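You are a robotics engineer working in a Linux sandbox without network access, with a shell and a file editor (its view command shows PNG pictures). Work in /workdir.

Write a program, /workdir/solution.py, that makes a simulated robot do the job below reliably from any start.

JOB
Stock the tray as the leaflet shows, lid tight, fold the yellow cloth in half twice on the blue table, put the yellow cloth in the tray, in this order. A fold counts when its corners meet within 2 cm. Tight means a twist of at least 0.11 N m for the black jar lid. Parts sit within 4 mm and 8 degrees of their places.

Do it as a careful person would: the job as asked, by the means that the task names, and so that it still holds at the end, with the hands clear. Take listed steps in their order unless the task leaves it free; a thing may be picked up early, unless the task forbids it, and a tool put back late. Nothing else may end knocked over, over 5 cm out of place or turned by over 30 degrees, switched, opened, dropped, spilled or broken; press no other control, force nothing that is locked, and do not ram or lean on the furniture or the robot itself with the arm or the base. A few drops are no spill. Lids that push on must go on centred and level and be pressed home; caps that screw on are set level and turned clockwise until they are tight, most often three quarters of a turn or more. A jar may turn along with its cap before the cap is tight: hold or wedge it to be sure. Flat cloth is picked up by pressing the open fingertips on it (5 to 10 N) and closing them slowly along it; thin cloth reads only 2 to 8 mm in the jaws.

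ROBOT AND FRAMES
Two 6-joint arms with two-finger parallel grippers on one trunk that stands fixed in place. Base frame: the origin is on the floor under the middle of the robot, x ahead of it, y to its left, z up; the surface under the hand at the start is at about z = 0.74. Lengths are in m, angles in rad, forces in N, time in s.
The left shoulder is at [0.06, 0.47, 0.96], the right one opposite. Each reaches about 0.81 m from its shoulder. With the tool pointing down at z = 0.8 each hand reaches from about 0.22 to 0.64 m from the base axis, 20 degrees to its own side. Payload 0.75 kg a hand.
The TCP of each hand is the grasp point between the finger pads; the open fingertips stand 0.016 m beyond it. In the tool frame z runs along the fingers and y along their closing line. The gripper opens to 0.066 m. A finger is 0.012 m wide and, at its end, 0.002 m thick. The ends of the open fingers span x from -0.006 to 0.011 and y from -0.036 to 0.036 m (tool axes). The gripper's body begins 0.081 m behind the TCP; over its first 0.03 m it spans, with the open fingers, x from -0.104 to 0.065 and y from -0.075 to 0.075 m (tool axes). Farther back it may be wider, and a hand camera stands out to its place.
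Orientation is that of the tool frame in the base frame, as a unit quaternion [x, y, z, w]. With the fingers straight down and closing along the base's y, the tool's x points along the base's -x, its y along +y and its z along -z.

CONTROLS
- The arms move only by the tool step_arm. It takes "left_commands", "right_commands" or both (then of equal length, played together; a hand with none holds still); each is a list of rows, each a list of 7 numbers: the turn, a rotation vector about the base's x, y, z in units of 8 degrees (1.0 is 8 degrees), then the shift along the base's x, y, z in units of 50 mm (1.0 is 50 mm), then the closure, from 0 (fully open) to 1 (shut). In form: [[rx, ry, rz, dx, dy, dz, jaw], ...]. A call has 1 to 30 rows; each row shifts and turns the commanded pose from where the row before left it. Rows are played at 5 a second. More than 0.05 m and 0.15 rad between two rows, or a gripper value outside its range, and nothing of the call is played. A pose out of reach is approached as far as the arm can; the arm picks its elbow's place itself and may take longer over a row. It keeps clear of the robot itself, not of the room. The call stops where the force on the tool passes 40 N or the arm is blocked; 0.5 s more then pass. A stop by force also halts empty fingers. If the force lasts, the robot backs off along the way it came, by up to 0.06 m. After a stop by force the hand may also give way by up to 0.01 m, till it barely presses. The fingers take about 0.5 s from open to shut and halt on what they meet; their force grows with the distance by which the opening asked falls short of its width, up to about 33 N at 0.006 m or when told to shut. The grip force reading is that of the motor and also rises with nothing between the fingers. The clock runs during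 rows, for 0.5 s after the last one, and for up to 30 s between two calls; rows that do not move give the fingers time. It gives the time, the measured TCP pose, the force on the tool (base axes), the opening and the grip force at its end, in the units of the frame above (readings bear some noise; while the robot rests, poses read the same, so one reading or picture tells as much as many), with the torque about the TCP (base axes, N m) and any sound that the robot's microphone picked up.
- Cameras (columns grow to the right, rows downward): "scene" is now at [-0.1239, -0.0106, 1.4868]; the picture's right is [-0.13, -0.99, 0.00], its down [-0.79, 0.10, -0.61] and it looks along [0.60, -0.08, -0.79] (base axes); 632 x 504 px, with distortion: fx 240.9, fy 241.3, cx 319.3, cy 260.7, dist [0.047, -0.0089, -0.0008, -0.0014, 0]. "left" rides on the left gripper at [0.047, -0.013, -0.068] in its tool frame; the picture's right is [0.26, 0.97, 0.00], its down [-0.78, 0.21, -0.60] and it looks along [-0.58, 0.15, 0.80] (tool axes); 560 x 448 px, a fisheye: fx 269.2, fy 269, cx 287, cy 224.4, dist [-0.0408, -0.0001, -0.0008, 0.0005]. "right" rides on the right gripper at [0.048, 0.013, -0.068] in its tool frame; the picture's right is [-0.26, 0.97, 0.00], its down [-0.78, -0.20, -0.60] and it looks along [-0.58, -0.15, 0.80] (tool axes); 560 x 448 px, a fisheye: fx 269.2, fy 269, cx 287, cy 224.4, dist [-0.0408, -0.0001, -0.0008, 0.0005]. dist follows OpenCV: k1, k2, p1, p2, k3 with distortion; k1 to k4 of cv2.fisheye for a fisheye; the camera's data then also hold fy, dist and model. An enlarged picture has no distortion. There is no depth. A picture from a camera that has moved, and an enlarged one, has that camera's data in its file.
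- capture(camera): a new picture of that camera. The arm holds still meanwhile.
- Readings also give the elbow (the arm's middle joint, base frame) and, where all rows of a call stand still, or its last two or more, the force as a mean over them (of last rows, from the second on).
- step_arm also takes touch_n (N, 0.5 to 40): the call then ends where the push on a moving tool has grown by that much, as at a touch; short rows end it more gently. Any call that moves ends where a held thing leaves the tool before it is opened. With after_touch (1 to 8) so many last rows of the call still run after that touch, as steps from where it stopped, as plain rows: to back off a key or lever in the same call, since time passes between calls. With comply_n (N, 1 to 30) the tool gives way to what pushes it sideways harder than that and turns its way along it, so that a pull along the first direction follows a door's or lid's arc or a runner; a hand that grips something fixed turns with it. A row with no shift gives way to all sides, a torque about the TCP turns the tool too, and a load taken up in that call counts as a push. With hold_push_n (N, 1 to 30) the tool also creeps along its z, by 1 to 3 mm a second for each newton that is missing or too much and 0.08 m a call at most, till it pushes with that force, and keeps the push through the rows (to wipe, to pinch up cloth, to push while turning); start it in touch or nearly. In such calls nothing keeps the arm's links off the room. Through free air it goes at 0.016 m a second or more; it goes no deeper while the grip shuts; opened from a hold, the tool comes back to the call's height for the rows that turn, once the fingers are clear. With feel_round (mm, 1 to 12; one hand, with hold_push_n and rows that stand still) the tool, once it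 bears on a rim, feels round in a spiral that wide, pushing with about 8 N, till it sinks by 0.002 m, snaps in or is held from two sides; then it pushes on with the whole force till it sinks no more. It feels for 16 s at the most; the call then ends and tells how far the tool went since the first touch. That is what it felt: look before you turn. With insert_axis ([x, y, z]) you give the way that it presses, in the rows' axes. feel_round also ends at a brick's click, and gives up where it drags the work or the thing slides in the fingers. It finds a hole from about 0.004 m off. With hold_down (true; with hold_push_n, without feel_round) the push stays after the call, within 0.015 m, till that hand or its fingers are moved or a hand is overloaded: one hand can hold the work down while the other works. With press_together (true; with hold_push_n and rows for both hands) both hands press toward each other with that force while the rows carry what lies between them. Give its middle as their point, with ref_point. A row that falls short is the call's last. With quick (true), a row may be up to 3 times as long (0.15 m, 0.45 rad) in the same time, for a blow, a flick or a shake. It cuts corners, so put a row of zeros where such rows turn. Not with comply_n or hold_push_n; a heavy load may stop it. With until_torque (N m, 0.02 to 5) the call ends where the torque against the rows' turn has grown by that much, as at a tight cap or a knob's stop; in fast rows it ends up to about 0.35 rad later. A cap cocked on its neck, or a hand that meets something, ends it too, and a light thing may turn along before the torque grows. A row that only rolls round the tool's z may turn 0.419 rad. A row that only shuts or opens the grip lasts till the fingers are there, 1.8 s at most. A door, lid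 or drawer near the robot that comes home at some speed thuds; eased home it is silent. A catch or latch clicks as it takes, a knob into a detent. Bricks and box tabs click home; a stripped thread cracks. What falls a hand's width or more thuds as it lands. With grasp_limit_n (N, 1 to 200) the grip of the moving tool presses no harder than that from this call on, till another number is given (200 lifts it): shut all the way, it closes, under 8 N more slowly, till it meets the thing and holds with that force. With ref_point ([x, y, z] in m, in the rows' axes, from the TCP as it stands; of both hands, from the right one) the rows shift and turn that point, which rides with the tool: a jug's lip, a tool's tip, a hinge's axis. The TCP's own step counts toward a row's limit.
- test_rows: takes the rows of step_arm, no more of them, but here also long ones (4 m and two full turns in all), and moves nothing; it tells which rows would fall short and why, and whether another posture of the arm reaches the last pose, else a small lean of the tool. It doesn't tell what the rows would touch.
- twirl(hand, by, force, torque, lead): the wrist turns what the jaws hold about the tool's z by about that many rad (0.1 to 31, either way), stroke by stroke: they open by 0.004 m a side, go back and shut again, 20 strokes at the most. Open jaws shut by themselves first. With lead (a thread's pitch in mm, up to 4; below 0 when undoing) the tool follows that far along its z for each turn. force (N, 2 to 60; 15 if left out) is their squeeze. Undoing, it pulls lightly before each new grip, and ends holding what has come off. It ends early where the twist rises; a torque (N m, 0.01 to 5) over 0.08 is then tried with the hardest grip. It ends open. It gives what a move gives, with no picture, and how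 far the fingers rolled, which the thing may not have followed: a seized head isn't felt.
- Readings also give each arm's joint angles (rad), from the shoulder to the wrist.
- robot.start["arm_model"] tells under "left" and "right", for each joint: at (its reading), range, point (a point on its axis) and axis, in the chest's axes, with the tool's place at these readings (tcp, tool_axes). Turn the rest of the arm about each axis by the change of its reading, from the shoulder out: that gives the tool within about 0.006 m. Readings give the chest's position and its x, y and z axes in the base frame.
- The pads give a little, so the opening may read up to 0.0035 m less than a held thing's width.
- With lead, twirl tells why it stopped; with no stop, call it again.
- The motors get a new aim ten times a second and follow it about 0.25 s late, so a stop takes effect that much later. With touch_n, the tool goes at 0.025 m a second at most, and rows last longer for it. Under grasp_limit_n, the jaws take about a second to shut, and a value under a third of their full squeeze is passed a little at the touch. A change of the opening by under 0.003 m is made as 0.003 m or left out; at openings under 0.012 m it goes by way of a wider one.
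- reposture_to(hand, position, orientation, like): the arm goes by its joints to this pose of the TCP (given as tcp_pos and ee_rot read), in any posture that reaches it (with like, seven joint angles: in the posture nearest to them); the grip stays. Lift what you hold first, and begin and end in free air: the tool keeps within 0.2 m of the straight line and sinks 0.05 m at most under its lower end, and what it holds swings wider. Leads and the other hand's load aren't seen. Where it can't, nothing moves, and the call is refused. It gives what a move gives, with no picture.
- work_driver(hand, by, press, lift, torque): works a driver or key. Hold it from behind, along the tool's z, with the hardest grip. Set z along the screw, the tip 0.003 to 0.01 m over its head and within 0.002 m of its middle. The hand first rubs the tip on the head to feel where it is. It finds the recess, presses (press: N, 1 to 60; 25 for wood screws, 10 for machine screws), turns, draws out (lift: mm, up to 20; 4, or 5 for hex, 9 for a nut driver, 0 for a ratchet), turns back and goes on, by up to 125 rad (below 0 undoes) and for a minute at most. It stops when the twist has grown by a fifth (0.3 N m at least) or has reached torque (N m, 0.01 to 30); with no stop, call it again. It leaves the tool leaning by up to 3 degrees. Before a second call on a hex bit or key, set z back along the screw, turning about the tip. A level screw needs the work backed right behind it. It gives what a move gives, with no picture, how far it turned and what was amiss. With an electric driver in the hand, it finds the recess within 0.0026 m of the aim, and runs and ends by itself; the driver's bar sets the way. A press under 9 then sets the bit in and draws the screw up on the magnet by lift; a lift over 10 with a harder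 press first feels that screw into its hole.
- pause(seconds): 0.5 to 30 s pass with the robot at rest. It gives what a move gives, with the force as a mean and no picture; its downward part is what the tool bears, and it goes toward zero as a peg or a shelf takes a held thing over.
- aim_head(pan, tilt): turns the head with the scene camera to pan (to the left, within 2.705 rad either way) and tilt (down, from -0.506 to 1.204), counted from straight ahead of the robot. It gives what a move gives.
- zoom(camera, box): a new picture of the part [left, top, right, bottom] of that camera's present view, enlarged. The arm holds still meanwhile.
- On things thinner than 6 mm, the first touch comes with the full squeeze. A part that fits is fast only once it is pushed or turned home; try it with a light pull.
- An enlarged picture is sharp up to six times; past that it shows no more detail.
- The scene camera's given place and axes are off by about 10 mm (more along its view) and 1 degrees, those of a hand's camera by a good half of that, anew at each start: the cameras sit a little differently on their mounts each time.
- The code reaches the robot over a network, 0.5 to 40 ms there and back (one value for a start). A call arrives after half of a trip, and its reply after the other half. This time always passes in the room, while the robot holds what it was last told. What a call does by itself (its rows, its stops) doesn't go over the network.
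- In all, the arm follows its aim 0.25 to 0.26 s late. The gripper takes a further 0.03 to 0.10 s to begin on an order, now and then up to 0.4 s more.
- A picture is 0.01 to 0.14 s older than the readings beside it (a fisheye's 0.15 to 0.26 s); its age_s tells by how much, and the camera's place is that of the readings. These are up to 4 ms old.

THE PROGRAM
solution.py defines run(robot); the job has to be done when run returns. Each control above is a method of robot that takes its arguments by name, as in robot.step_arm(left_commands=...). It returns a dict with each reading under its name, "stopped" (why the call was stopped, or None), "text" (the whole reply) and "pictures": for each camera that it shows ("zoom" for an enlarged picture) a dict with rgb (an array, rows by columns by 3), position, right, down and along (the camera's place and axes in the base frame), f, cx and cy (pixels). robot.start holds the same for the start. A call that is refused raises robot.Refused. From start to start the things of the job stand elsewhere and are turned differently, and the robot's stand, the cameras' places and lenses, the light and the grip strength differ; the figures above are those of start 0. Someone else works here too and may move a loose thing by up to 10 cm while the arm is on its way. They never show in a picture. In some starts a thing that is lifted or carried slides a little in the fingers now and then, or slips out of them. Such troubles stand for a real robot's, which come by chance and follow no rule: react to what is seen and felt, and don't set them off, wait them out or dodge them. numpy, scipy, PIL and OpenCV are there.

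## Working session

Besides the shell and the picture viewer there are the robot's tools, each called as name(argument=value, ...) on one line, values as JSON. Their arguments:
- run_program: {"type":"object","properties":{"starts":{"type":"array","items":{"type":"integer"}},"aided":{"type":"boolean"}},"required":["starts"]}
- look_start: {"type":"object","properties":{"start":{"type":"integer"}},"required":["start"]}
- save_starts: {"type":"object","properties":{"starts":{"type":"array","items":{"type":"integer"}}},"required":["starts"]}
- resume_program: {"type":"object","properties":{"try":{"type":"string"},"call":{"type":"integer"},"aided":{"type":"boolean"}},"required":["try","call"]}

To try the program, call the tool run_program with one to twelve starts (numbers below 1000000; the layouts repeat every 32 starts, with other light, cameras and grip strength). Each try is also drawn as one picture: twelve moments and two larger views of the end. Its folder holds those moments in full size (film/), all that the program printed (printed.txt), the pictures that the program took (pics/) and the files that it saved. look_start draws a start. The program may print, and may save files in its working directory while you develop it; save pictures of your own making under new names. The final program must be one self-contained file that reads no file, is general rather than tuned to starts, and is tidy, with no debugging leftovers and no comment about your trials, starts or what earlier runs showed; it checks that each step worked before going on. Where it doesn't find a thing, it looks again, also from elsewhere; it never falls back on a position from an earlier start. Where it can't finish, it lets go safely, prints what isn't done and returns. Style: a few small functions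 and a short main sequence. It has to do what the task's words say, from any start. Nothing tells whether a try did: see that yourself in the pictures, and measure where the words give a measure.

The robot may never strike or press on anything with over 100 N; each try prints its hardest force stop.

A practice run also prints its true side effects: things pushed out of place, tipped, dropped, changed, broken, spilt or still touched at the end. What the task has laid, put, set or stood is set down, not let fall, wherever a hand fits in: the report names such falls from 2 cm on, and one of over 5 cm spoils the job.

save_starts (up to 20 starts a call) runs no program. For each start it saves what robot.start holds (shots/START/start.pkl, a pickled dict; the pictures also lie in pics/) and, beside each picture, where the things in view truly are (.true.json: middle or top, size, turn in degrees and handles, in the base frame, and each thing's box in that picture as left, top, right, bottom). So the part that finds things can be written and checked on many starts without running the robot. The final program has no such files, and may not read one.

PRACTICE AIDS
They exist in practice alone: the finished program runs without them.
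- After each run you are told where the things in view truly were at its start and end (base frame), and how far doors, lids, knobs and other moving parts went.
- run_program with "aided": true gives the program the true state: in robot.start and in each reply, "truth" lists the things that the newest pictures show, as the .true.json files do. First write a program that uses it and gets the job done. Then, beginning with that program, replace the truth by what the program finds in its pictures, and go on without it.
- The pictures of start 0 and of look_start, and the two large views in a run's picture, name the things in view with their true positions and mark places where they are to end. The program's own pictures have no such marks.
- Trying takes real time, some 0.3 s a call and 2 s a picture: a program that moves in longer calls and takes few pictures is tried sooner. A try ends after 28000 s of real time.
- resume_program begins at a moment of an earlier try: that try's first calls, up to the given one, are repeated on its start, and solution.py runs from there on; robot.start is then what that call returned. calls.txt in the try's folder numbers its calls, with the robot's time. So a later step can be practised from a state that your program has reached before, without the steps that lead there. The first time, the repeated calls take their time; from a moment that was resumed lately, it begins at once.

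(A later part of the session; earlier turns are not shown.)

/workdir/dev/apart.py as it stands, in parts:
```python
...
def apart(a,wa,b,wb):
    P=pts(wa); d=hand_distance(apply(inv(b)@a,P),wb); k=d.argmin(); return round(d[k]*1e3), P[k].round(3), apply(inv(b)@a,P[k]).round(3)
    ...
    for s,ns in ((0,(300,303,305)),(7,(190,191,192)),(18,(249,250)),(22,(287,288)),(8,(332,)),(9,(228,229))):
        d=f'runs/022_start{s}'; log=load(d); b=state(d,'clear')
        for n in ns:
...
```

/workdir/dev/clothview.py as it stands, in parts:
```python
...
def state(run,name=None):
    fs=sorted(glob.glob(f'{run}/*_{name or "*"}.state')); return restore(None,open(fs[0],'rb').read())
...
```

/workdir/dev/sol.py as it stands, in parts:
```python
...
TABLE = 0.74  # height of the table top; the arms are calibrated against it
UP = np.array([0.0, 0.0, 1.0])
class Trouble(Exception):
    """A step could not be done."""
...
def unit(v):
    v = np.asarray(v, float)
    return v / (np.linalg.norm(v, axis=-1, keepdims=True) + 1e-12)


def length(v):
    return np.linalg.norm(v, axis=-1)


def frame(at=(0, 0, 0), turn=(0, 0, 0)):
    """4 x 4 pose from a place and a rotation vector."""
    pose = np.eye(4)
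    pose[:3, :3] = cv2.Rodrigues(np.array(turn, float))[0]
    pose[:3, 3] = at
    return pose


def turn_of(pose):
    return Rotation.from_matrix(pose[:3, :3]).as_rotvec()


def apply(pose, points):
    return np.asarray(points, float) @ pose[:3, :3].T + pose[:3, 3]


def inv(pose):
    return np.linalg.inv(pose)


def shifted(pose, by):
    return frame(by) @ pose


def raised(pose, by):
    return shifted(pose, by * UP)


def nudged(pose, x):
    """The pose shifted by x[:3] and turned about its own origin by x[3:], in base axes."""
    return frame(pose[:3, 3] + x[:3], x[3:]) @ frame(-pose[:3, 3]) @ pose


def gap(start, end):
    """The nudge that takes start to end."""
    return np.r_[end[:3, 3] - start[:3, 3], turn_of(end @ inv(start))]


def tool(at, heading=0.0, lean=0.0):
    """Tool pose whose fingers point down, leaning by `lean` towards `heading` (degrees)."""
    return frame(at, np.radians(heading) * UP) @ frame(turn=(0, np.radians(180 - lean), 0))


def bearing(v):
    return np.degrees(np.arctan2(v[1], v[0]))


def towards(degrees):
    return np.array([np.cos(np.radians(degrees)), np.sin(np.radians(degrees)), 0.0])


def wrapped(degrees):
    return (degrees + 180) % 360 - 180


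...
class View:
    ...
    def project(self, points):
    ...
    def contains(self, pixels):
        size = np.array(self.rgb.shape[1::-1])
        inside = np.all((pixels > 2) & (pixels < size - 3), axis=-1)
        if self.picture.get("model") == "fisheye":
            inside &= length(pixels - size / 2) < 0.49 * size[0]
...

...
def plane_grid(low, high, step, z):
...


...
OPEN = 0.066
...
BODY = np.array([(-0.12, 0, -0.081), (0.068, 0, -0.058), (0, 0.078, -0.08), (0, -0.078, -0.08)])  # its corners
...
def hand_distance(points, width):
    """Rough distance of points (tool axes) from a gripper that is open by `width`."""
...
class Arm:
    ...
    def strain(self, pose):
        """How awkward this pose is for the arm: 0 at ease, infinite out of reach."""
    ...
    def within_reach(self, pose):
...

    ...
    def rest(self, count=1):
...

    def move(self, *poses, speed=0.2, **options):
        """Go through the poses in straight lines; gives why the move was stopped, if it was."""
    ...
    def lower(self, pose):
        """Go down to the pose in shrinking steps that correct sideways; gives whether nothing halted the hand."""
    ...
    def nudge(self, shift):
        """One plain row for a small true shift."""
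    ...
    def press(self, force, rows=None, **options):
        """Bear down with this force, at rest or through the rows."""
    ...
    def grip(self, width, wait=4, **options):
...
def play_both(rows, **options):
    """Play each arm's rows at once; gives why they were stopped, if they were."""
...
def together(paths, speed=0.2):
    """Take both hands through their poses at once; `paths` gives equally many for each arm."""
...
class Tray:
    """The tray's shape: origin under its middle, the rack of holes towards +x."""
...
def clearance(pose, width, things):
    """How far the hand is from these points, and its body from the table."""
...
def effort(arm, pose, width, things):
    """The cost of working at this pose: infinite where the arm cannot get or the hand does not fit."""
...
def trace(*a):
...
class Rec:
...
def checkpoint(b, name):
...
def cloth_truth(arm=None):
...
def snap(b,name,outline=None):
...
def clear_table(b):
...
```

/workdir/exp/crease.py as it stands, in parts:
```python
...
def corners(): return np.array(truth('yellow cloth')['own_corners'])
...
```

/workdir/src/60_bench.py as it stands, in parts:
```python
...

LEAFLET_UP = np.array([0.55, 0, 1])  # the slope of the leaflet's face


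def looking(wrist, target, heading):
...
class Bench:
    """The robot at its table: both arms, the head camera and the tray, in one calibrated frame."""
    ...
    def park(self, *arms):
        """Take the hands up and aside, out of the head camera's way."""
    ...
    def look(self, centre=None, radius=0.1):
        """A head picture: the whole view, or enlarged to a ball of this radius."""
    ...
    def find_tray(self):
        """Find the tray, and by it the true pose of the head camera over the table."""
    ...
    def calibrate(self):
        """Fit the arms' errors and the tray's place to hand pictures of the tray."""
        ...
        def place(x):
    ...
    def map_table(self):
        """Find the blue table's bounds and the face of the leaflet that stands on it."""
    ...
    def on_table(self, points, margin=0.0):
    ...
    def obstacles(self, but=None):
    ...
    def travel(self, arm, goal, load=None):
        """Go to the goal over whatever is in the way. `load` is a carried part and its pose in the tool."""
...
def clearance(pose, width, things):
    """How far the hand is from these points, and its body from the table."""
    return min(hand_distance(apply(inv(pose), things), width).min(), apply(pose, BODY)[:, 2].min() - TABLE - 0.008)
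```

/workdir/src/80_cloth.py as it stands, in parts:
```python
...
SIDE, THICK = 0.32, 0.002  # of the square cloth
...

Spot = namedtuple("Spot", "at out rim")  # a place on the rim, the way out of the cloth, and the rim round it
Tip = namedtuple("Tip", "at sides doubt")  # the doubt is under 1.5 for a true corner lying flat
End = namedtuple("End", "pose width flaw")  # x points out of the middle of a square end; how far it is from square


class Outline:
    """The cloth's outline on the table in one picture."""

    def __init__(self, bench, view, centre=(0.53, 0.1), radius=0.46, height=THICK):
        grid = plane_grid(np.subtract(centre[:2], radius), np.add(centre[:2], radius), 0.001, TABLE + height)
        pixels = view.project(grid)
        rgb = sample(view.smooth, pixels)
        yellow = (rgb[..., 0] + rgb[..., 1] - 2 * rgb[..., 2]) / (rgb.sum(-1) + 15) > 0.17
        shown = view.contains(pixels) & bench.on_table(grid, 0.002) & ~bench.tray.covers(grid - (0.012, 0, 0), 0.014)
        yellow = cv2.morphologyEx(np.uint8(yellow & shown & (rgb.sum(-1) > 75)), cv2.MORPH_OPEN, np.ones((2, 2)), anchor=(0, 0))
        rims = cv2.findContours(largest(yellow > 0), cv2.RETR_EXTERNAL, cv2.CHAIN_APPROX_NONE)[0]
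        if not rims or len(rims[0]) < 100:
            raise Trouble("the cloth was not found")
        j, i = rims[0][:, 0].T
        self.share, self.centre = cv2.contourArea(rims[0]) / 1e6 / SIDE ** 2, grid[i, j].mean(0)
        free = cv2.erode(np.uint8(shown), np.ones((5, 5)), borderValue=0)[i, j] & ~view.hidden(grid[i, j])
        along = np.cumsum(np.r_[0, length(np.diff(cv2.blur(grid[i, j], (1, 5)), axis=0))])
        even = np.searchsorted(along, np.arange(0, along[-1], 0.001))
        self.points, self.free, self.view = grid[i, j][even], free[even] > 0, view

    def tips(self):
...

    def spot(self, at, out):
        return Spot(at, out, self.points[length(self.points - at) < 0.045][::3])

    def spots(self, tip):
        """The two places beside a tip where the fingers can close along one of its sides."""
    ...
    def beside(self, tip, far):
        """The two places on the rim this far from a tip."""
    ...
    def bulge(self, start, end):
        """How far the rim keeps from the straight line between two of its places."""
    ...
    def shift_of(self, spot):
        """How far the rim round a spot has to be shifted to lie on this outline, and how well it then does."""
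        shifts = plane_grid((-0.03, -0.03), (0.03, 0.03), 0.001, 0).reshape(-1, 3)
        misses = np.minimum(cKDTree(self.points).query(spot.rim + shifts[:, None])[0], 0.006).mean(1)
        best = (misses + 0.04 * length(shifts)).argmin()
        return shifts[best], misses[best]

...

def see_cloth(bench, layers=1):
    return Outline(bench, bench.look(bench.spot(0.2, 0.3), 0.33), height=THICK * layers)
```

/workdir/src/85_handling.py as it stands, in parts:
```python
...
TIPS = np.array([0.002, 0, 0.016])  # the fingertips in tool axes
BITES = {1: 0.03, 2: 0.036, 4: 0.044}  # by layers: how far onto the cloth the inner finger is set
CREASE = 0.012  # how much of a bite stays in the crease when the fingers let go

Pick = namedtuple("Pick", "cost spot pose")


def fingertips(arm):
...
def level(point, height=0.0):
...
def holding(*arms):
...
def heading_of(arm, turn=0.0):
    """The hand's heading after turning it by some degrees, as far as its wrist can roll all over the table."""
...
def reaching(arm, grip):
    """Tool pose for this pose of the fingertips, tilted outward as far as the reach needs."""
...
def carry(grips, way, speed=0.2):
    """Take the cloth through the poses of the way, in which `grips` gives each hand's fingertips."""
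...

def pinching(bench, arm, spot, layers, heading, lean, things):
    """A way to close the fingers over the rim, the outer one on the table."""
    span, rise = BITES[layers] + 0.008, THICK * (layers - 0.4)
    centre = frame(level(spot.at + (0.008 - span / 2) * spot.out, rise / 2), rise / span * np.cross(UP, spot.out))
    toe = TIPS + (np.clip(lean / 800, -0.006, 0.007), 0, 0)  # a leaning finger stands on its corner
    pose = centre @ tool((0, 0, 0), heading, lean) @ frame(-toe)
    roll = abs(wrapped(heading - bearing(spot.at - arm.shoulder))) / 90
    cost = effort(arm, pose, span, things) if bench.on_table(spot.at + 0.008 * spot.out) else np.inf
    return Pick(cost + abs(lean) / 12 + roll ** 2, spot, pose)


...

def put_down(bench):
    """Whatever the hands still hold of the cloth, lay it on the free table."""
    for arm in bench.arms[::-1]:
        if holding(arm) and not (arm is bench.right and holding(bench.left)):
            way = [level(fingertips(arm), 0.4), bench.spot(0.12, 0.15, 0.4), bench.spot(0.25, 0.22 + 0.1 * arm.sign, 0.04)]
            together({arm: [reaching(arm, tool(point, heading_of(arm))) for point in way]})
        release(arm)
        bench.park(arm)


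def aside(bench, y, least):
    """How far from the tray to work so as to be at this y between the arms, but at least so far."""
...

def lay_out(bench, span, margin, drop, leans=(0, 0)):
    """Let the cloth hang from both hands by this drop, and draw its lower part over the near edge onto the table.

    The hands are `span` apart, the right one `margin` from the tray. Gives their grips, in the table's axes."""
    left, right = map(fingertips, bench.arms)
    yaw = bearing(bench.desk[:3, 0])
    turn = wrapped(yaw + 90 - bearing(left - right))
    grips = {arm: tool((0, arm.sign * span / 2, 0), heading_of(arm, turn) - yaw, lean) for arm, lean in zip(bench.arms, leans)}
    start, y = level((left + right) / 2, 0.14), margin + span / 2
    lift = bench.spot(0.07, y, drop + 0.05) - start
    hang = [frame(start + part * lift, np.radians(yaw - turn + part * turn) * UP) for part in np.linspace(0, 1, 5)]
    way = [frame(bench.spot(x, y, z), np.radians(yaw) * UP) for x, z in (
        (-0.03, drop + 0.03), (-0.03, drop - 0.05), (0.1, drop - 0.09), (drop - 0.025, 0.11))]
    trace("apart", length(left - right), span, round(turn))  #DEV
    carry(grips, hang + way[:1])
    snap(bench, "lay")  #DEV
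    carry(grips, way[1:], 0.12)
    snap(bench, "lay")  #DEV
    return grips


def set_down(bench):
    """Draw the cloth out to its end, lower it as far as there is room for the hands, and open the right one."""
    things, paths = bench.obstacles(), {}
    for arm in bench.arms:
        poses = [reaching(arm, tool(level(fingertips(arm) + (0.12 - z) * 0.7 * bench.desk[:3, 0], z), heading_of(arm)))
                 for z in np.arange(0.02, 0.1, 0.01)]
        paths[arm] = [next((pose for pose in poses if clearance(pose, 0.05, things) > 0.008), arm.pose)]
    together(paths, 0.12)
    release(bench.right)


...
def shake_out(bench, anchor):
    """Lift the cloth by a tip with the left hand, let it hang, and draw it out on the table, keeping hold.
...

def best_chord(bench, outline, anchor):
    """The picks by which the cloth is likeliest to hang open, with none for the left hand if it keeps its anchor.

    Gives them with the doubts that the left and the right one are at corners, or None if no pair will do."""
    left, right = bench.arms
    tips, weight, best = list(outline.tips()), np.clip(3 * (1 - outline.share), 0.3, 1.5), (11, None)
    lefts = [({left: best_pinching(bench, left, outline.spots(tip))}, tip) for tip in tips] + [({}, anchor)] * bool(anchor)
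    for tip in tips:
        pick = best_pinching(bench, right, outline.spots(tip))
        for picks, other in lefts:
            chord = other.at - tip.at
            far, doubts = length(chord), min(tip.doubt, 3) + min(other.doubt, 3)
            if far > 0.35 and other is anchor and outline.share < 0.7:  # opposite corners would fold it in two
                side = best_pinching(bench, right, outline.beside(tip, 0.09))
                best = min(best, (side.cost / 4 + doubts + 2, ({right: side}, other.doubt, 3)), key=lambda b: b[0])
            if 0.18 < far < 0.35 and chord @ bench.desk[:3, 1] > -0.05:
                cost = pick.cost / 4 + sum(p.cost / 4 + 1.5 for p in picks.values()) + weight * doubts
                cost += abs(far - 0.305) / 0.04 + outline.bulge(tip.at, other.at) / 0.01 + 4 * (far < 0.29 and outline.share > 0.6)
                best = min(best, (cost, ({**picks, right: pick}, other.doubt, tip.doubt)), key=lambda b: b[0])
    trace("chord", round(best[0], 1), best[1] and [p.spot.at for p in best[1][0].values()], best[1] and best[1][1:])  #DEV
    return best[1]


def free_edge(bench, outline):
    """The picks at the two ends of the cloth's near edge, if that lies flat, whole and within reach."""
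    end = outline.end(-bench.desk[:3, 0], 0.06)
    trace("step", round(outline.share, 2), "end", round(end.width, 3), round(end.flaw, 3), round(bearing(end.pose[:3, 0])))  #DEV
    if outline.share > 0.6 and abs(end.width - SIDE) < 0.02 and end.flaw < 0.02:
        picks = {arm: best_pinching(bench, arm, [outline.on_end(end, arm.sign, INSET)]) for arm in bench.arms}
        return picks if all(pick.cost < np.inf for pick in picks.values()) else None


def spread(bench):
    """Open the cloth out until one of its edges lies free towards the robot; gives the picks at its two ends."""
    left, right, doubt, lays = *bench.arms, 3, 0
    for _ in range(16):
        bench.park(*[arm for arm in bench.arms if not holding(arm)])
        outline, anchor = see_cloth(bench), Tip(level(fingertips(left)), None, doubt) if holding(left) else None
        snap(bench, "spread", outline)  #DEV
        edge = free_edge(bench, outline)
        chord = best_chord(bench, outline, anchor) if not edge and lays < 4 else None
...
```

```bash
cd /workdir && python3 - <<'E'
import re
p='src/80_cloth.py'; s=open(p).read()
s=s.replace('''Spot = namedtuple("Spot", "at out rim")  # a place on the rim, the way out of the cloth, and the rim round it
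''','''Spot = namedtuple("Spot", "at out layers rim")  # a place, the way out over the rim (or zeros), and the rim round it
''').replace('''End = namedtuple("End", "pose width flaw")  # x points out of the middle of a square end; how far it is from square
''','')
s=s.replace('''radius=0.46, height=THICK):
        grid = plane_grid(np.subtract(centre[:2], radius), np.add(centre[:2], radius), 0.001, TABLE + height)''','''radius=0.46, layers=1):
        grid = plane_grid(np.subtract(centre[:2], radius), np.add(centre[:2], radius), 0.001, TABLE + THICK * layers)''')
s=s.replace('''        self.points, self.free, self.view = grid[i, j][even], free[even] > 0, view
''','''        self.points, self.free, self.view, self.layers = grid[i, j][even], free[even] > 0, view, layers
        yaw = wrapped(4 * cv2.minAreaRect(np.float32(self.points[:, :2]))[2]) / 4
        # the outermost places: near left, far left, far right, near right
        self.corners = np.array([self.points[(self.points @ towards(yaw + turn)).argmax()] for turn in (135, 45, -45, -135)])
        self.sides = length(self.corners - np.roll(self.corners, -1, 0))
''')
s=s.replace('''    def spot(self, at, out):
        return Spot(at, out, self.points[length(self.points - at) < 0.045][::3])
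''','''    def doubts(self):
        """The doubt that each of the four outermost places is a true corner lying flat."""
        tips = list(self.tips())
        return np.array([min([tip.doubt for tip in tips if length(tip.at - corner) < 0.008] + [9]) for corner in self.corners])

    def spot(self, at, out, around=0.045):
        return Spot(at, out, self.layers, self.points[length(self.points - at) < around][::round(around / 0.015)])

    def middle(self, side):
        """The middle of the left (0), far (1), right (2) or near (3) side."""
        halfway, across = ((self.corners[side + k - 4] + self.corners[side + k - 3]) / 2 for k in (0, 2))
        return halfway + unit(across - halfway) * ((self.points[length(self.points - halfway).argmin()] - halfway) @ unit(across - halfway))
''')
s=re.sub(r'    def on_end\(self.*?\n\n','',s,flags=re.S)
s=re.sub(r'\n    def end\(self.*?\n\n\ndef see_cloth','\n\ndef see_cloth',s,flags=re.S)
s=s.replace('''        misses = np.minimum(cKDTree(self.points).query(spot.rim + shifts[:, None])[0], 0.006).mean(1)
''','''        rim = spot.rim[self.view.contains(self.view.project(spot.rim))]
        misses = np.minimum(cKDTree(self.points).query(rim + shifts[:, None])[0], 0.006).mean(1)
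''').replace("best = (misses + 0.04 * length(shifts)).argmin()","best = (misses + 0.02 * length(shifts)).argmin()")
s=s.replace('height=THICK * layers)','layers=layers)')
open(p,'w').write(s)

p='src/60_bench.py'; s=open(p).read()
s=s.replace('''    """How far the hand is from these points, and its body from the table."""
    return min(hand_distance(apply(inv(pose), things), width).min(), apply(pose, BODY)[:, 2].min() - TABLE - 0.008)''','''    """How far the hand is from these points, and its body from the table and the robot's trunk."""
    x, _, z = apply(pose, BODY).T
    body = min(z.min() - TABLE, np.maximum(x - TRUNK[0], z - TRUNK[1]).min()) - 0.008
    return min(hand_distance(apply(inv(pose), things), width).min(), body)''')
s=s.replace('''LEAFLET_UP = np.array([0.55, 0, 1])  # the slope of the leaflet's face
''','''LEAFLET_UP = np.array([0.55, 0, 1])  # the slope of the leaflet's face
TRUNK = (0.175, 0.835)  # x of the front and z of the top of the deck between the arms
''')
open(p,'w').write(s)

p='src/85_handling.py'; s=open(p).read()
s=s.replace('''BITES = {1: 0.03, 2: 0.036, 4: 0.044}  # by layers: how far onto the cloth the inner finger is set
CREASE = 0.012  # how much of a bite stays in the crease when the fingers let go

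Pick = namedtuple("Pick", "cost spot pose")
''','''
Pick = namedtuple("Pick", "cost spot pose span")
''')
a=s.index('def pinching('); b=s.index('def put_down(')
s=s[:a]+'''def pinching(bench, arm, spot, heading, lean, things):
    """A way to close the fingers at a spot: over the rim with the outer one on the table, or else both on the cloth."""
    span = 0.025 + 0.006 * spot.layers if spot.out.any() else 0.03 + 0.01 * spot.layers
    rise = THICK * (spot.layers - 0.4)
    centre = frame(level(spot.at + (0.008 - span / 2) * spot.out, rise / 2), rise / span * np.cross(UP, spot.out))
    toe = TIPS + (np.clip(lean / 800, -0.006, 0.007), 0, 0)  # a leaning finger stands on its corner
    pose = centre @ tool((0, 0, 0), heading, lean) @ frame(-toe)
    roll = abs(wrapped(heading - bearing(spot.at - arm.shoulder))) / 90
    cost = effort(arm, pose, span, things) if bench.on_table(spot.at + 0.008 * spot.out) else np.inf
    return Pick(cost + abs(lean) / 12 + roll ** 2, spot, pose, span)


def best_pinching(bench, arm, spots, headings=None, leans=(0, 10, 20, -10, -20, 28, 36)):
    things, best = bench.obstacles(), Pick(np.inf, None, None, None)
    for lean in leans:
        for spot in spots if abs(lean) / 12 < best.cost else ():
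            picks = [pinching(bench, arm, spot, heading, lean, things) for heading in headings or bearing(spot.out) + np.array([90, -90])]
            best = min(best, *picks, key=lambda pick: pick.cost)
    return best


def sweep(picks):
    """Bear down on the open fingertips and close them; at a rim, the inner finger keeps its place."""
    down = unit(sum(arm.way(-UP) for arm in picks)).tolist()
    play_both({arm: arm.rest(5) for arm in picks}, hold_push_n=7, insert_axis=down)
    rows = {}
    for arm, pick in picks.items():
        step, arm.bite = arm.nudge(-pick.spot.out * (arm.width / 2 + 0.004) / 6)[:6], arm.width - 0.008
        closures, arm.closure, arm.drive[1] = np.linspace(arm.closure, 1, 7)[1:], 1.0, 1
        rows[arm] = [step + [float(closure)] for closure in closures] + arm.rest(3)
    before = {arm: fingertips(arm) for arm in picks}  #DEV
    play_both(rows, hold_push_n=7, insert_axis=down)
    for arm, pick in picks.items(): trace("sweep", arm.side, arm.width, "moved", np.round(1000 * (fingertips(arm) - before[arm]), 1), "off", np.round(1000 * (before[arm] - apply(pick.pose, TIPS)), 1), arm.force)  #DEV
    together({arm: [raised(arm.pose, 0.008)] for arm in picks}, 0.1)


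def pinch(bench, picks):
    """Pinch the cloth up with one or both hands, where their cameras find the spots; gives whether they hold it."""
    if any(pick.cost == np.inf for pick in picks.values()):
        return False
    for arm, pick in picks.items():
        arm.closure = 1 - pick.span / OPEN
        bench.travel(arm, arm.within_reach(pick.pose @ frame((0, 0, -0.09))))
        radius = length(pick.spot.rim - pick.spot.at).max() + 0.05
        shift, miss = Outline(bench, arm.look(), pick.spot.at, radius, pick.spot.layers).shift_of(pick.spot)
        trace("spot", arm.side, pick.spot.at, np.round(shift * 1000), round(miss * 1000, 1))  #DEV
        picks[arm] = pick._replace(pose=shifted(pick.pose, shift))
        arm.move(raised(picks[arm].pose, 0.03))
        arm.lower(raised(picks[arm].pose, 0.004 + 0.001 * pick.spot.layers))
    sweep(picks)
    # a loop with a flat top keeps the fingers apart and lets its inner layer go: take a deeper bite
    again = {arm: pick for arm, pick in picks.items() if pick.spot.layers == 2 and arm.width > 0.0065 or not holding(arm)}
    for arm, pick in again.items():
        arm.grip(pick.span + 0.01)
        arm.move(raised(shifted(pick.pose, -0.005 * pick.spot.out), 0.005), speed=0.08)
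    if again:
        sweep(again)
    for arm, pick in picks.items(): arm.look(); trace("pinch", arm.side, pick.spot.at, round(bearing(pick.spot.out)), np.round(pick.pose[:3, 2], 2), "width", arm.width, "again" if arm in again else "", "tips", fingertips(arm), "truth", cloth_truth(arm))  #DEV
    return holding(*picks)


def release(*arms, width=0.04):
    for arm in arms:
        arm.closure = 1 - width / OPEN
    together({arm: [arm.pose] * 4 + [arm.within_reach(arm.pose @ frame((0, 0, -up))) for up in (0.04, 0.1)] for arm in arms}, 0.12)


'''+s[b:]
a=s.index('def lay_out('); b=s.index('def set_down(')
s=s[:a]+'''def lay_out(bench, margin, drop):
    """Let the cloth hang from both hands by this drop, and draw its lower part over the near edge onto the table.

    The right hand keeps this margin from the tray."""
    left, right = map(fingertips, bench.arms)
    yaw, span = bearing(bench.desk[:3, 0]), min(length(left - right), 0.34)
    turn = wrapped(yaw + 90 - bearing(left - right))
    grips = {arm: tool((0, arm.sign * span / 2, 0), heading_of(arm, turn) - yaw) for arm in bench.arms}
    start, y = level((left + right) / 2, 0.14), margin + span / 2
    lift = bench.spot(0.07, y, drop + 0.05) - start
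    hang = [frame(start + part * lift, np.radians(yaw - turn + part * turn) * UP) for part in np.linspace(0, 1, 5)]
    way = [frame(bench.spot(x, y, z), np.radians(yaw) * UP) for x, z in (
        (-0.03, drop + 0.03), (-0.03, drop - 0.05), (0.1, drop - 0.09), (drop - 0.025, 0.11))]
    trace("apart", round(span, 3), round(turn))  #DEV
    carry(grips, hang + way[:1])
    carry(grips, way[1:], 0.12)


'''+s[b:]
a=s.index('def best_chord(')
s=s[:a]+'''def best_chord(bench, outline, anchor):
    """The picks by which the cloth is likeliest to hang open, with none for the left hand if it keeps its anchor.

    Gives them with the doubts that the left and the right one are at corners, or None if no pair will do."""
    left, right = bench.arms
    tips, weight, best = list(outline.tips()), np.clip(3 * (1 - outline.share), 0.6, 1.5), (12, None)
    lefts, rights = ([({arm: best_pinching(bench, arm, [spot])}, tip) for tip in tips for spot in outline.spots(tip)] for arm in bench.arms)
    for picks, other in lefts + [({}, anchor)] * bool(anchor):
        for second, tip in rights:
            chord, both = other.at - tip.at, {**picks, **second}
            far, doubts = length(chord), min(tip.doubt, 3) + min(other.doubt, 3)
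            if far > 0.35 and other is anchor and outline.share < 0.7:  # opposite corners would fold it in two
                side = best_pinching(bench, right, outline.beside(tip, 0.09))
                best = min(best, (side.cost / 4 + doubts + 3, ({right: side}, other.doubt, 3)), key=lambda b: b[0])
            if 0.18 < far < 0.35 and chord @ bench.desk[:3, 1] > -0.05 and all(pick.spot for pick in both.values()):
                # a corner pinched along the held edge is apt to stay turned over
                cost = sum(pick.cost / 4 + 1.5 - 1.5 * arm.sign * pick.spot.out @ chord / far for arm, pick in both.items())
                cost += weight * doubts + abs(far - 0.305) / 0.04 + outline.bulge(tip.at, other.at) / 0.01
                best = min(best, (cost + len(picks) + 4 * (far < 0.29 and outline.share > 0.6), (both, other.doubt, tip.doubt)), key=lambda b: b[0])
    trace("chord", round(best[0], 1), best[1] and [p.spot.at for p in best[1][0].values()], best[1] and best[1][1:])  #DEV
    return best[1]


def brush(bench, outline, corner):
    """Stroke a turned-over corner outward while the other hand pins the cloth."""
    arm, other = bench.arms if corner < 2 else bench.arms[::-1]
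    out, things = unit(outline.corners[corner] - outline.corners[corner - 2]), bench.obstacles()
    strokes = {other: [outline.centre - 0.08 * out], arm: [outline.corners[corner] + far * out for far in (-0.06, 0.025)]}
    for hand, points in strokes.items():
        ways = [[reaching(hand, tool(level(point, 0.006), hand.sign * heading)) for point in points] for heading in (0, 45, 90)]
        cost, strokes[hand] = min(((sum(effort(hand, pose, 0, things) for pose in way), way) for way in ways), key=lambda w: w[0])
        if cost == np.inf:
            return trace("brush impossible", corner)
    for hand, way in strokes.items():
        hand.closure = 1.0
        bench.travel(hand, hand.within_reach(raised(way[0], 0.05)))
        hand.lower(way[0])
        hand.press(*((2.5,) if hand is arm else (12,)), hold_down=hand is other)
    arm.press(2.5, [arm.nudge(0.085 * out / 10)] * 10)
    together({hand: [hand.within_reach(raised(hand.pose, 0.05))] for hand in bench.arms})


def spread(bench):
    """Open the cloth out until it lies flat with all four corners; gives its outline."""
    left, doubt, lays, brushed = bench.left, 3, 0, []
    for _ in range(30):
        bench.park(*[arm for arm in bench.arms if not holding(arm)])
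        outline, anchor = see_cloth(bench), Tip(level(fingertips(left)), None, doubt) if holding(left) else None
        snap(bench, "spread", outline)  #DEV
        doubts, square = outline.doubts(), outline.share > 0.86 and outline.sides.min() > 0.27
        trace("step", round(outline.share, 2), outline.sides.round(3), doubts.round(1))  #DEV
        turned = [k for k in range(4) if doubts[k] > 3 and k not in brushed]
        if square and anchor:
            release(left)
        elif square and doubts.max() < 3 + lays / 2 and outline.sides.min() > 0.295:
            return outline
        elif square and turned:
            brush(bench, outline, turned[0])
            brushed.append(turned[0])
        else:
            chord, brushed = best_chord(bench, outline, anchor) if lays < 5 else None, []
            if anchor and (not chord or left in chord[0]):
                release(left)
            if not chord:
                bench.park()
                doubt, lays = shake_out(bench, anchor and anchor.at), 0
            elif pinch(bench, chord[0]):
                margin, drop = (0.06, 0.3) if chord[2] < 2 or outline.share > 0.7 else (0.1, 0.26)
                lay_out(bench, aside(bench, -0.1, margin), drop)
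                set_down(bench)
                doubt, lays = chord[1] + 0.5, lays + 1
            else:
                release(*chord[0])
                lays += 0.5
    raise Trouble("the cloth could not be spread out")


# ---------------------------------------------------------------- folding the cloth

def fold(bench, outline, insets, stances, hang, way):
    """Pinch the cloth up between the middles of its left and right sides, let both halves hang, and lay them down.

    The stances are the hands' headings and leans; the pinches are laid from the pose `hang` this way along its x."""
    ends = outline.middle(0), outline.middle(2)
    across, picks, grips = unit(ends[0] - ends[1]), {}, {}
    yaw, span = bearing(across) - 90, length(ends[0] - ends[1]) - sum(insets)
    for arm, end, inset, (heading, leans) in zip(bench.arms, ends, insets, stances):
        spot = outline.spot(end - arm.sign * inset * across, 0 * UP, 0.2)
        picks[arm] = best_pinching(bench, arm, [spot], [yaw + heading], leans)
        grips[arm] = tool((0, arm.sign * span / 2, 0), heading, leans[0])
    trace("fold", outline.layers, ends, round(yaw), [round(p.cost, 1) for p in picks.values()])  #DEV
    if not pinch(bench, picks):
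        raise Trouble("the cloth could not be picked up")
    snap(bench, "gathered")  #DEV
    start = frame(level(sum(map(fingertips, bench.arms)) / 2, 0.185), np.radians(yaw) * UP)
    carry(grips, [raised(start, -0.15)] + [nudged(start, part * gap(start, raised(hang, 0.185))) for part in np.linspace(0, 1, 5)], 0.14)
    snap(bench, "hang")  #DEV
    carry(grips, [hang @ frame((way * x, 0, z)) for x, z in ((0.01, 0.145), (0.16, 0.045), (0.19, 0.016))], 0.1)
    release(*grips, width=0.022)
    bench.park()
    return see_cloth(bench, 2 * outline.layers)


def first_fold(bench):
    """Fold the spread cloth, and lay it down with the crease on its left."""
    outline, stance = spread(bench), (90, (0, 10, -10, 20, -20, 30))
    hang = frame(bench.spot(0.185, aside(bench, -0.07, 0.065)), turn_of(bench.desk) - np.pi / 2 * UP)
    outline = fold(bench, outline, (0.04, 0.04), (stance, stance), hang, -1)
    snap(bench, "fold1", outline)  #DEV
    trace("end", round(outline.share, 3), outline.sides.round(3), outline.corners[:, :2].round(3).tolist())  #DEV
    return outline


def second_fold(bench, outline):
    """Fold the strip with the hands leaning apart, and lay it down with the crease on its far side."""
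    hang = frame(bench.spot(-0.005, aside(bench, -0.03, 0.125)), turn_of(bench.desk))
    outline = fold(bench, outline, (0.015, 0.019), ((90, (-15, -21)), (-90, (-15, -21, -27))), hang, 1)
    snap(bench, "fold2", outline)  #DEV
    trace("end", round(outline.share, 3), outline.sides.round(3), outline.corners[:, :2].round(3).tolist())  #DEV
    return outline


def stow(bench, outline):
    """Draw the folded cloth by its last crease round and over the tray's wall, so that its layers stay flat."""
    arm, out = bench.right, unit(np.cross(outline.corners[1] - outline.corners[2], UP))
    if not pinch(bench, {arm: best_pinching(bench, arm, [outline.spot(outline.middle(1), out)], [bearing(out) + 90], (12, 20, 28))}):
        raise Trouble("the folded cloth could not be picked up")
    well, height = bench.tray.pose @ frame((*Tray.WELL, 0)), 0.05
    (x, y, _), yaw = apply(inv(well), outline.middle(1) - SIDE / 4 * out), np.radians(wrapped(bearing(out) - bearing(well[:3, 0])))
    way = [frame((x - x * np.sin(a), y + x - x * np.cos(a), height), (yaw * (1 - a / 1.57) - a) * UP) for a in np.linspace(0, 1.57, 6)]
    way += [frame((0, y, z), -1.57 * UP) for y, z in ((0.03, height), (-0.005, 0.02))]
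    carry({arm: tool((SIDE / 4 - arm.bite, 0, 0), 90, 12)}, [well @ pose for pose in way], 0.08)
    release(arm, width=0.05)


'''
open(p,'w').write(s)
E
cat > exp/cloth2.py <<'E'
VARIANT={'limit':400}
def run(robot):
    robot=Rec(robot); b=Bench(robot)
    b.park(); b.find_tray(); b.calibrate(); b.map_table(); clear_table(b); b.park()
    checkpoint(b,'clear')
    for _ in range(4):
        try:
            o=first_fold(b); checkpoint(b,'fold1'); o=second_fold(b,o); checkpoint(b,'fold2'); stow(b,o); b.park(); snap(b,'end'); return
        except Trouble as e:
            print(e); trace('trouble',e); snap(b,'held')
            if robot.last['time']>VARIANT['limit']: return
            if holding(*b.arms): set_down(b)
            release(*b.arms)
E
python3 build.py exp/cloth2.py; cat dev/clothview.py; grep -n "def holding" -A2 src/85_handling.py
```

```text
import sys; sys.path.insert(0,'/workdir/dev')
from replay import *
def state(run,name=None):
    fs=sorted(glob.glob(f'{run}/*_{name or "*"}.state')); return restore(None,open(fs[0],'rb').read())
def top(view,centre,r,scale=1.5):
    g=plane_grid(np.subtract(centre[:2],r),np.add(centre[:2],r),0.001/scale,TABLE+0.002)
    img=np.uint8(np.clip(sample(view.rgb,view.project(g)),0,255))[::-1,::-1].copy()
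    px=lambda p:(int((centre[1]+r-p[1])*1000*scale),int((centre[0]+r-p[0])*1000*scale))
    return img,px
def show(b,view,corners=None,r=0.17,scale=1.2,label='',centre=None):
    o=Outline(b,view); img,px=top(view,o.centre if centre is None else centre,r,scale)
    for t in o.tips():
        cv2.circle(img,px(t.at),5,(255,0,0) if t.doubt<2 else (0,0,0),1); cv2.putText(img,f'{t.angle:.0f}/{t.blunt*1000:.1f}',px(t.at+t.out*0.012),0,0.4,(255,255,255),1,cv2.LINE_AA)
    for k,c in enumerate(corners or []):
        cv2.circle(img,px(c),2,(0,255,0),-1); cv2.putText(img,f'{k}:{(c[2]-.74)*1000:.0f}',px(np.add(c,(-0.012,0.01,0))),0,0.4,(0,255,0),1,cv2.LINE_AA)
    cv2.putText(img,f'{label} {o.area/0.09:.2f}',(3,12),0,0.45,(255,255,255),1,cv2.LINE_AA)
    return img
def cloth_at(log,n):
    c=None
    for e in log[:n+1]:
        for t in e[3].get('truth') or []:
            if t['name']=='yellow cloth': c=t['own_corners']
    return c
if __name__=='__main__':
    imgs=[]
    for s in (4,6,7,9,13,17,21):
        run=f'runs/013_start{s}'; b=state(run); log=load(run)
        z=[e for e in log if e[1]=='zoom']
        for e in (z[-5],z[-1]):
            imgs.append(show(b,View(withpics(run,e)['pictures']['zoom'],b.correction),cloth_at(log,e[0]),label=str(s)))
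    save('/tmp/m.png',*imgs[::2],*imgs[1:8:2],imgs[11],cols=4)
16:def holding(*arms):
17-    return all(arm.closure == 1 and arm.width > 0.0008 for arm in arms)
18-
```

```bash
cd /workdir && cat > dev/chk85.py <<'E'
import sys,os,re; sys.path.insert(0,'/workdir/dev')
from clothview import *
from apart import apart
import sol,time
def fake(b,c,size,layers,yaw=0):
    o=Outline.__new__(Outline); P=frame(level(c,0.002),np.radians(yaw)*UP); hx,hy=size[0]/2,size[1]/2
    o.corners=apply(P,[(-hx,hy,0),(hx,hy,0),(hx,-hy,0),(-hx,-hy,0)]); o.points=np.concatenate([np.linspace(o.corners[k-1],o.corners[k],300) for k in range(4)])
    o.layers=layers; o.centre=level(c,0.002); o.share=1; o.sides=np.zeros(4); return o
def report(b,poses,label):
    L,R=poses; things=b.obstacles()
    print('   ',label,'tilt',[round(np.degrees(np.arccos(-p[2,2]))) for p in poses],'strain',[round(a.strain(p),1) for a,p in zip(b.arms,poses)],'room',[round(1000*clearance(p,0.02,things)) for p in poses],'apart',apart(L,0.03,R,0.03)[0], 'tips',[apply(p,TIPS).round(2).tolist() for p in poses])
for s in map(int,sys.argv[1:]):
    run=f'runs/022_start{s}'; b=state(run,'clear'); b.loose=[]; print(s,b.spot(0,0))
    def pinch(bench,picks):
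        if len(picks)==2 and all(p.cost<np.inf for p in picks.values()): report(b,[p.pose for p in picks.values()],'pick')
        print('   costs',[round(p.cost,1) for p in picks.values()])
        sol.fingertips=lambda a: picks[a].spot.at
        for a in picks: a.bite=0.04
        return all(p.cost<np.inf for p in picks.values())
    def carry(grips,way,speed=0):
        for pose in way:
            if len(grips)==2: report(b,[reaching(a,pose@g) for a,g in grips.items()],'way')
    sol.pinch=pinch; sol.carry=carry; sol.release=lambda *a,**k:None; sol.snap=lambda *a:None; b.park=lambda *a:None
    flat=fake(b,b.spot(0.185,aside(b,-0.1,0.06)+0.14),(0.32,0.32),1)
    strip=fake(b,b.spot(0.185,aside(b,-0.07,0.065)+0.11),(0.32,0.16),2)
    packet=fake(b,b.spot(0.105,aside(b,-0.03,0.125)),(0.16,0.16),4)
    sol.spread=lambda b:flat; sol.see_cloth=lambda b,l:strip
    try: first_fold(b); second_fold(b,strip); stow(b,packet)
    except Trouble as e: print(e)
E
python3 dev/chk85.py 0 5 22 2>&1 | cut -c1-170
```

```text
0 [ 0.245  -0.1631  0.74  ]
    pick tilt [0, 0] strain [np.float64(0.8), np.float64(0.1)] room [67, 45] apart 54 tips [[0.43, 0.16, 0.74], [0.43, -0.08, 0.74]]
   costs [np.float64(3.5), np.float64(0.8)]
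    way tilt [0, 0] strain [np.float64(0.8), np.float64(0.1)] room [101, 74] apart 54 tips [[0.43, 0.16, 0.78], [0.43, -0.08, 0.78]]
    way tilt [0, 0] strain [np.float64(0.8), np.float64(0.6)] room [178, 155] apart 54 tips [[0.43, 0.16, 0.92], [0.43, -0.08, 0.92]]
    way tilt [0, 0] strain [np.float64(1.1), np.float64(0.0)] room [178, 155] apart 54 tips [[0.48, 0.12, 0.92], [0.38, -0.1, 0.92]]
    way tilt [18, 0] strain [np.float64(0.8), np.float64(0.0)] room [142, 155] apart 52 tips [[0.51, 0.07, 0.92], [0.35, -0.1, 0.92]]
    way tilt [33, 0] strain [np.float64(0.8), np.float64(0.1)] room [126, 155] apart 29 tips [[0.54, 0.0, 0.92], [0.32, -0.09, 0.92]]
    way tilt [51, 0] strain [np.float64(0.9), np.float64(0.2)] room [118, 155] apart -5 tips [[0.55, -0.07, 0.92], [0.31, -0.07, 0.92]]
    way tilt [45, 0] strain [np.float64(0.7), np.float64(0.2)] room [105, 116] apart -6 tips [[0.55, -0.06, 0.88], [0.31, -0.06, 0.88]]
    way tilt [15, 12] strain [np.float64(0.5), np.float64(0.7)] room [67, 55] apart 39 tips [[0.55, 0.09, 0.78], [0.31, 0.09, 0.78]]
    way tilt [9, 18] strain [np.float64(0.6), np.float64(0.8)] room [73, 53] apart 51 tips [[0.55, 0.12, 0.76], [0.31, 0.12, 0.76]]
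    pick tilt [15, 15] strain [np.float64(0.7), np.float64(0.9)] room [57, 32] apart 28 tips [[0.43, 0.1, 0.74], [0.43, -0.02, 0.74]]
   costs [np.float64(4.8), np.float64(5.1)]
    way tilt [15, 15] strain [np.float64(0.7), np.float64(0.9)] room [89, 64] apart 39 tips [[0.43, 0.1, 0.78], [0.43, -0.02, 0.78]]
    way tilt [15, 15] strain [np.float64(0.8), np.float64(1.3)] room [174, 173] apart 39 tips [[0.43, 0.1, 0.92], [0.43, -0.02, 0.92]]
    way tilt [15, 15] strain [np.float64(0.9), np.float64(0.9)] room [174, 174] apart 39 tips [[0.38, 0.09, 0.92], [0.38, -0.04, 0.92]]
    way tilt [15, 15] strain [np.float64(0.9), np.float64(1.0)] room [152, 152] apart 39 tips [[0.34, 0.07, 0.92], [0.34, -0.06, 0.92]]
    way tilt [15, 15] strain [np.float64(1.0), np.float64(1.0)] room [144, 144] apart 39 tips [[0.29, 0.05, 0.92], [0.29, -0.08, 0.92]]
    way tilt [15, 15] strain [np.float64(1.1), np.float64(1.1)] room [144, 131] apart 39 tips [[0.24, 0.03, 0.92], [0.24, -0.09, 0.92]]
    way tilt [15, 15] strain [np.float64(1.1), np.float64(1.0)] room [104, 104] apart 39 tips [[0.25, 0.03, 0.88], [0.25, -0.09, 0.88]]
    way tilt [15, 15] strain [np.float64(0.9), np.float64(0.8)] room [99, 65] apart 39 tips [[0.4, 0.03, 0.78], [0.4, -0.09, 0.78]]
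    way tilt [15, 15] strain [np.float64(0.8), np.float64(0.7)] room [70, 52] apart 39 tips [[0.43, 0.03, 0.76], [0.43, -0.09, 0.76]]
   costs [np.float64(2.1)]
5 [ 0.25   -0.0587  0.74  ]
    pick tilt [0, 20] strain [np.float64(0.7), np.float64(0.6)] room [67, 18] apart 69 tips [[0.44, 0.26, 0.74], [0.44, 0.03, 0.74]]
   costs [np.float64(3.0), np.float64(3.0)]
    way tilt [0, 12] strain [np.float64(0.7), np.float64(0.7)] room [101, 55] apart 64 tips [[0.44, 0.26, 0.78], [0.44, 0.02, 0.78]]
    way tilt [0, 21] strain [np.float64(0.7), np.float64(0.5)] room [178, 141] apart 70 tips [[0.44, 0.26, 0.92], [0.44, 0.02, 0.92]]
    way tilt [0, 9] strain [np.float64(0.5), np.float64(0.5)] room [183, 141] apart 64 tips [[0.48, 0.22, 0.92], [0.39, -0.0, 0.92]]
    way tilt [3, 0] strain [np.float64(0.9), np.float64(0.6)] room [125, 155] apart 53 tips [[0.52, 0.16, 0.92], [0.35, -0.01, 0.92]]
    way tilt [21, 0] strain [np.float64(0.6), np.float64(0.4)] room [107, 155] apart 34 tips [[0.55, 0.09, 0.92], [0.32, -0.01, 0.92]]
    way tilt [36, 0] strain [np.float64(0.6), np.float64(0.7)] room [116, 155] apart -2 tips [[0.56, 0.01, 0.92], [0.32, 0.01, 0.92]]
    way tilt [30, 0] strain [np.float64(0.7), np.float64(0.6)] room [102, 115] apart 8 tips [[0.56, 0.02, 0.88], [0.32, 0.02, 0.88]]
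    way tilt [3, 33] strain [np.float64(0.6), np.float64(0.7)] room [46, 52] apart 63 tips [[0.56, 0.17, 0.78], [0.32, 0.17, 0.78]]
    way tilt [0, 42] strain [np.float64(0.5), np.float64(1.3)] room [74, 31] apart 69 tips [[0.56, 0.2, 0.76], [0.32, 0.2, 0.76]]
    pick tilt [15, 21] strain [np.float64(0.6), np.float64(1.8)] room [57, 29] apart 35 tips [[0.44, 0.18, 0.74], [0.44, 0.06, 0.74]]
   costs [np.float64(4.4), np.float64(6.8)]
    way tilt [15, 23] strain [np.float64(0.6), np.float64(1.3)] room [89, 51] apart 46 tips [[0.44, 0.18, 0.78], [0.44, 0.06, 0.78]]
    way tilt [15, 29] strain [np.float64(0.7), np.float64(1.4)] room [174, 123] apart 49 tips [[0.44, 0.18, 0.92], [0.44, 0.06, 0.92]]
    way tilt [15, 18] strain [np.float64(0.7), np.float64(1.6)] room [174, 160] apart 42 tips [[0.39, 0.17, 0.92], [0.39, 0.04, 0.92]]
    way tilt [15, 15] strain [np.float64(0.8), np.float64(1.0)] room [157, 145] apart 39 tips [[0.34, 0.16, 0.92], [0.34, 0.03, 0.92]]
    way tilt [15, 15] strain [np.float64(0.9), np.float64(1.1)] room [144, 133] apart 39 tips [[0.29, 0.14, 0.92], [0.29, 0.02, 0.92]]
    way tilt [15, 15] strain [np.float64(1.0), np.float64(1.1)] room [144, 131] apart 39 tips [[0.25, 0.13, 0.92], [0.25, 0.0, 0.92]]
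    way tilt [15, 15] strain [np.float64(0.9), np.float64(1.1)] room [104, 103] apart 39 tips [[0.26, 0.13, 0.88], [0.26, 0.0, 0.88]]
    way tilt [15, 15] strain [np.float64(0.7), np.float64(0.9)] room [99, 58] apart 39 tips [[0.41, 0.13, 0.78], [0.41, 0.0, 0.78]]
    way tilt [15, 15] strain [np.float64(0.7), np.float64(1.1)] room [70, 45] apart 39 tips [[0.44, 0.13, 0.76], [0.44, 0.0, 0.76]]
   costs [np.float64(4.3)]
22 [ 0.3    -0.1599  0.74  ]
    pick tilt [0, 0] strain [np.float64(0.8), np.float64(0.8)] room [67, 45] apart 54 tips [[0.49, 0.16, 0.74], [0.49, -0.08, 0.74]]
   costs [np.float64(3.3), np.float64(1.7)]
    way tilt [0, 3] strain [np.float64(0.8), np.float64(0.5)] room [101, 70] apart 57 tips [[0.49, 0.16, 0.78], [0.49, -0.08, 0.78]]
    way tilt [0, 9] strain [np.float64(0.9), np.float64(0.7)] room [196, 139] apart 61 tips [[0.49, 0.16, 0.92], [0.49, -0.08, 0.92]]
    way tilt [12, 0] strain [np.float64(0.9), np.float64(0.3)] room [197, 155] apart 58 tips [[0.53, 0.12, 0.92], [0.44, -0.1, 0.92]]
    way tilt [27, 0] strain [np.float64(0.9), np.float64(0.0)] room [165, 155] apart 48 tips [[0.57, 0.07, 0.92], [0.4, -0.1, 0.92]]
    way tilt [45, 0] strain [np.float64(0.7), np.float64(0.0)] room [144, 155] apart 19 tips [[0.6, 0.0, 0.92], [0.37, -0.09, 0.92]]
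    way tilt [66, 0] strain [inf, np.float64(0.1)] room [126, 155] apart 3 tips [[0.61, -0.07, 0.92], [0.37, -0.07, 0.92]]
    way tilt [60, 0] strain [np.float64(1.7), np.float64(0.1)] room [109, 116] apart -4 tips [[0.61, -0.06, 0.88], [0.37, -0.06, 0.88]]
    way tilt [27, 18] strain [np.float64(0.5), np.float64(0.8)] room [78, 98] apart 24 tips [[0.61, 0.09, 0.78], [0.37, 0.09, 0.78]]
    way tilt [21, 27] strain [np.float64(0.6), np.float64(0.6)] room [57, 60] apart 42 tips [[0.61, 0.12, 0.76], [0.37, 0.12, 0.76]]
    pick tilt [15, 15] strain [np.float64(0.7), np.float64(1.6)] room [57, 33] apart 28 tips [[0.49, 0.1, 0.74], [0.49, -0.02, 0.74]]
   costs [np.float64(4.6), np.float64(5.8)]
    way tilt [15, 17] strain [np.float64(0.7), np.float64(1.2)] room [89, 57] apart 41 tips [[0.49, 0.1, 0.78], [0.49, -0.02, 0.78]]
    way tilt [15, 22] strain [np.float64(0.8), np.float64(1.3)] room [205, 143] apart 45 tips [[0.49, 0.1, 0.92], [0.49, -0.02, 0.92]]
    way tilt [15, 15] strain [np.float64(0.8), np.float64(1.1)] room [177, 175] apart 39 tips [[0.44, 0.09, 0.92], [0.44, -0.04, 0.92]]
    way tilt [15, 15] strain [np.float64(0.9), np.float64(0.9)] room [174, 158] apart 39 tips [[0.39, 0.07, 0.92], [0.39, -0.06, 0.92]]
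    way tilt [15, 15] strain [np.float64(0.9), np.float64(0.9)] room [160, 142] apart 39 tips [[0.34, 0.05, 0.92], [0.34, -0.08, 0.92]]
    way tilt [15, 15] strain [np.float64(1.0), np.float64(1.0)] room [144, 132] apart 39 tips [[0.3, 0.03, 0.92], [0.3, -0.09, 0.92]]
    way tilt [15, 15] strain [np.float64(1.0), np.float64(0.9)] room [122, 108] apart 39 tips [[0.31, 0.03, 0.88], [0.31, -0.09, 0.88]]
    way tilt [15, 15] strain [np.float64(0.8), np.float64(0.7)] room [99, 62] apart 39 tips [[0.46, 0.03, 0.78], [0.46, -0.09, 0.78]]
    way tilt [15, 15] strain [np.float64(1.3), np.float64(0.7)] room [70, 49] apart 39 tips [[0.49, 0.03, 0.76], [0.49, -0.09, 0.76]]
   costs [np.float64(3.4)]
```

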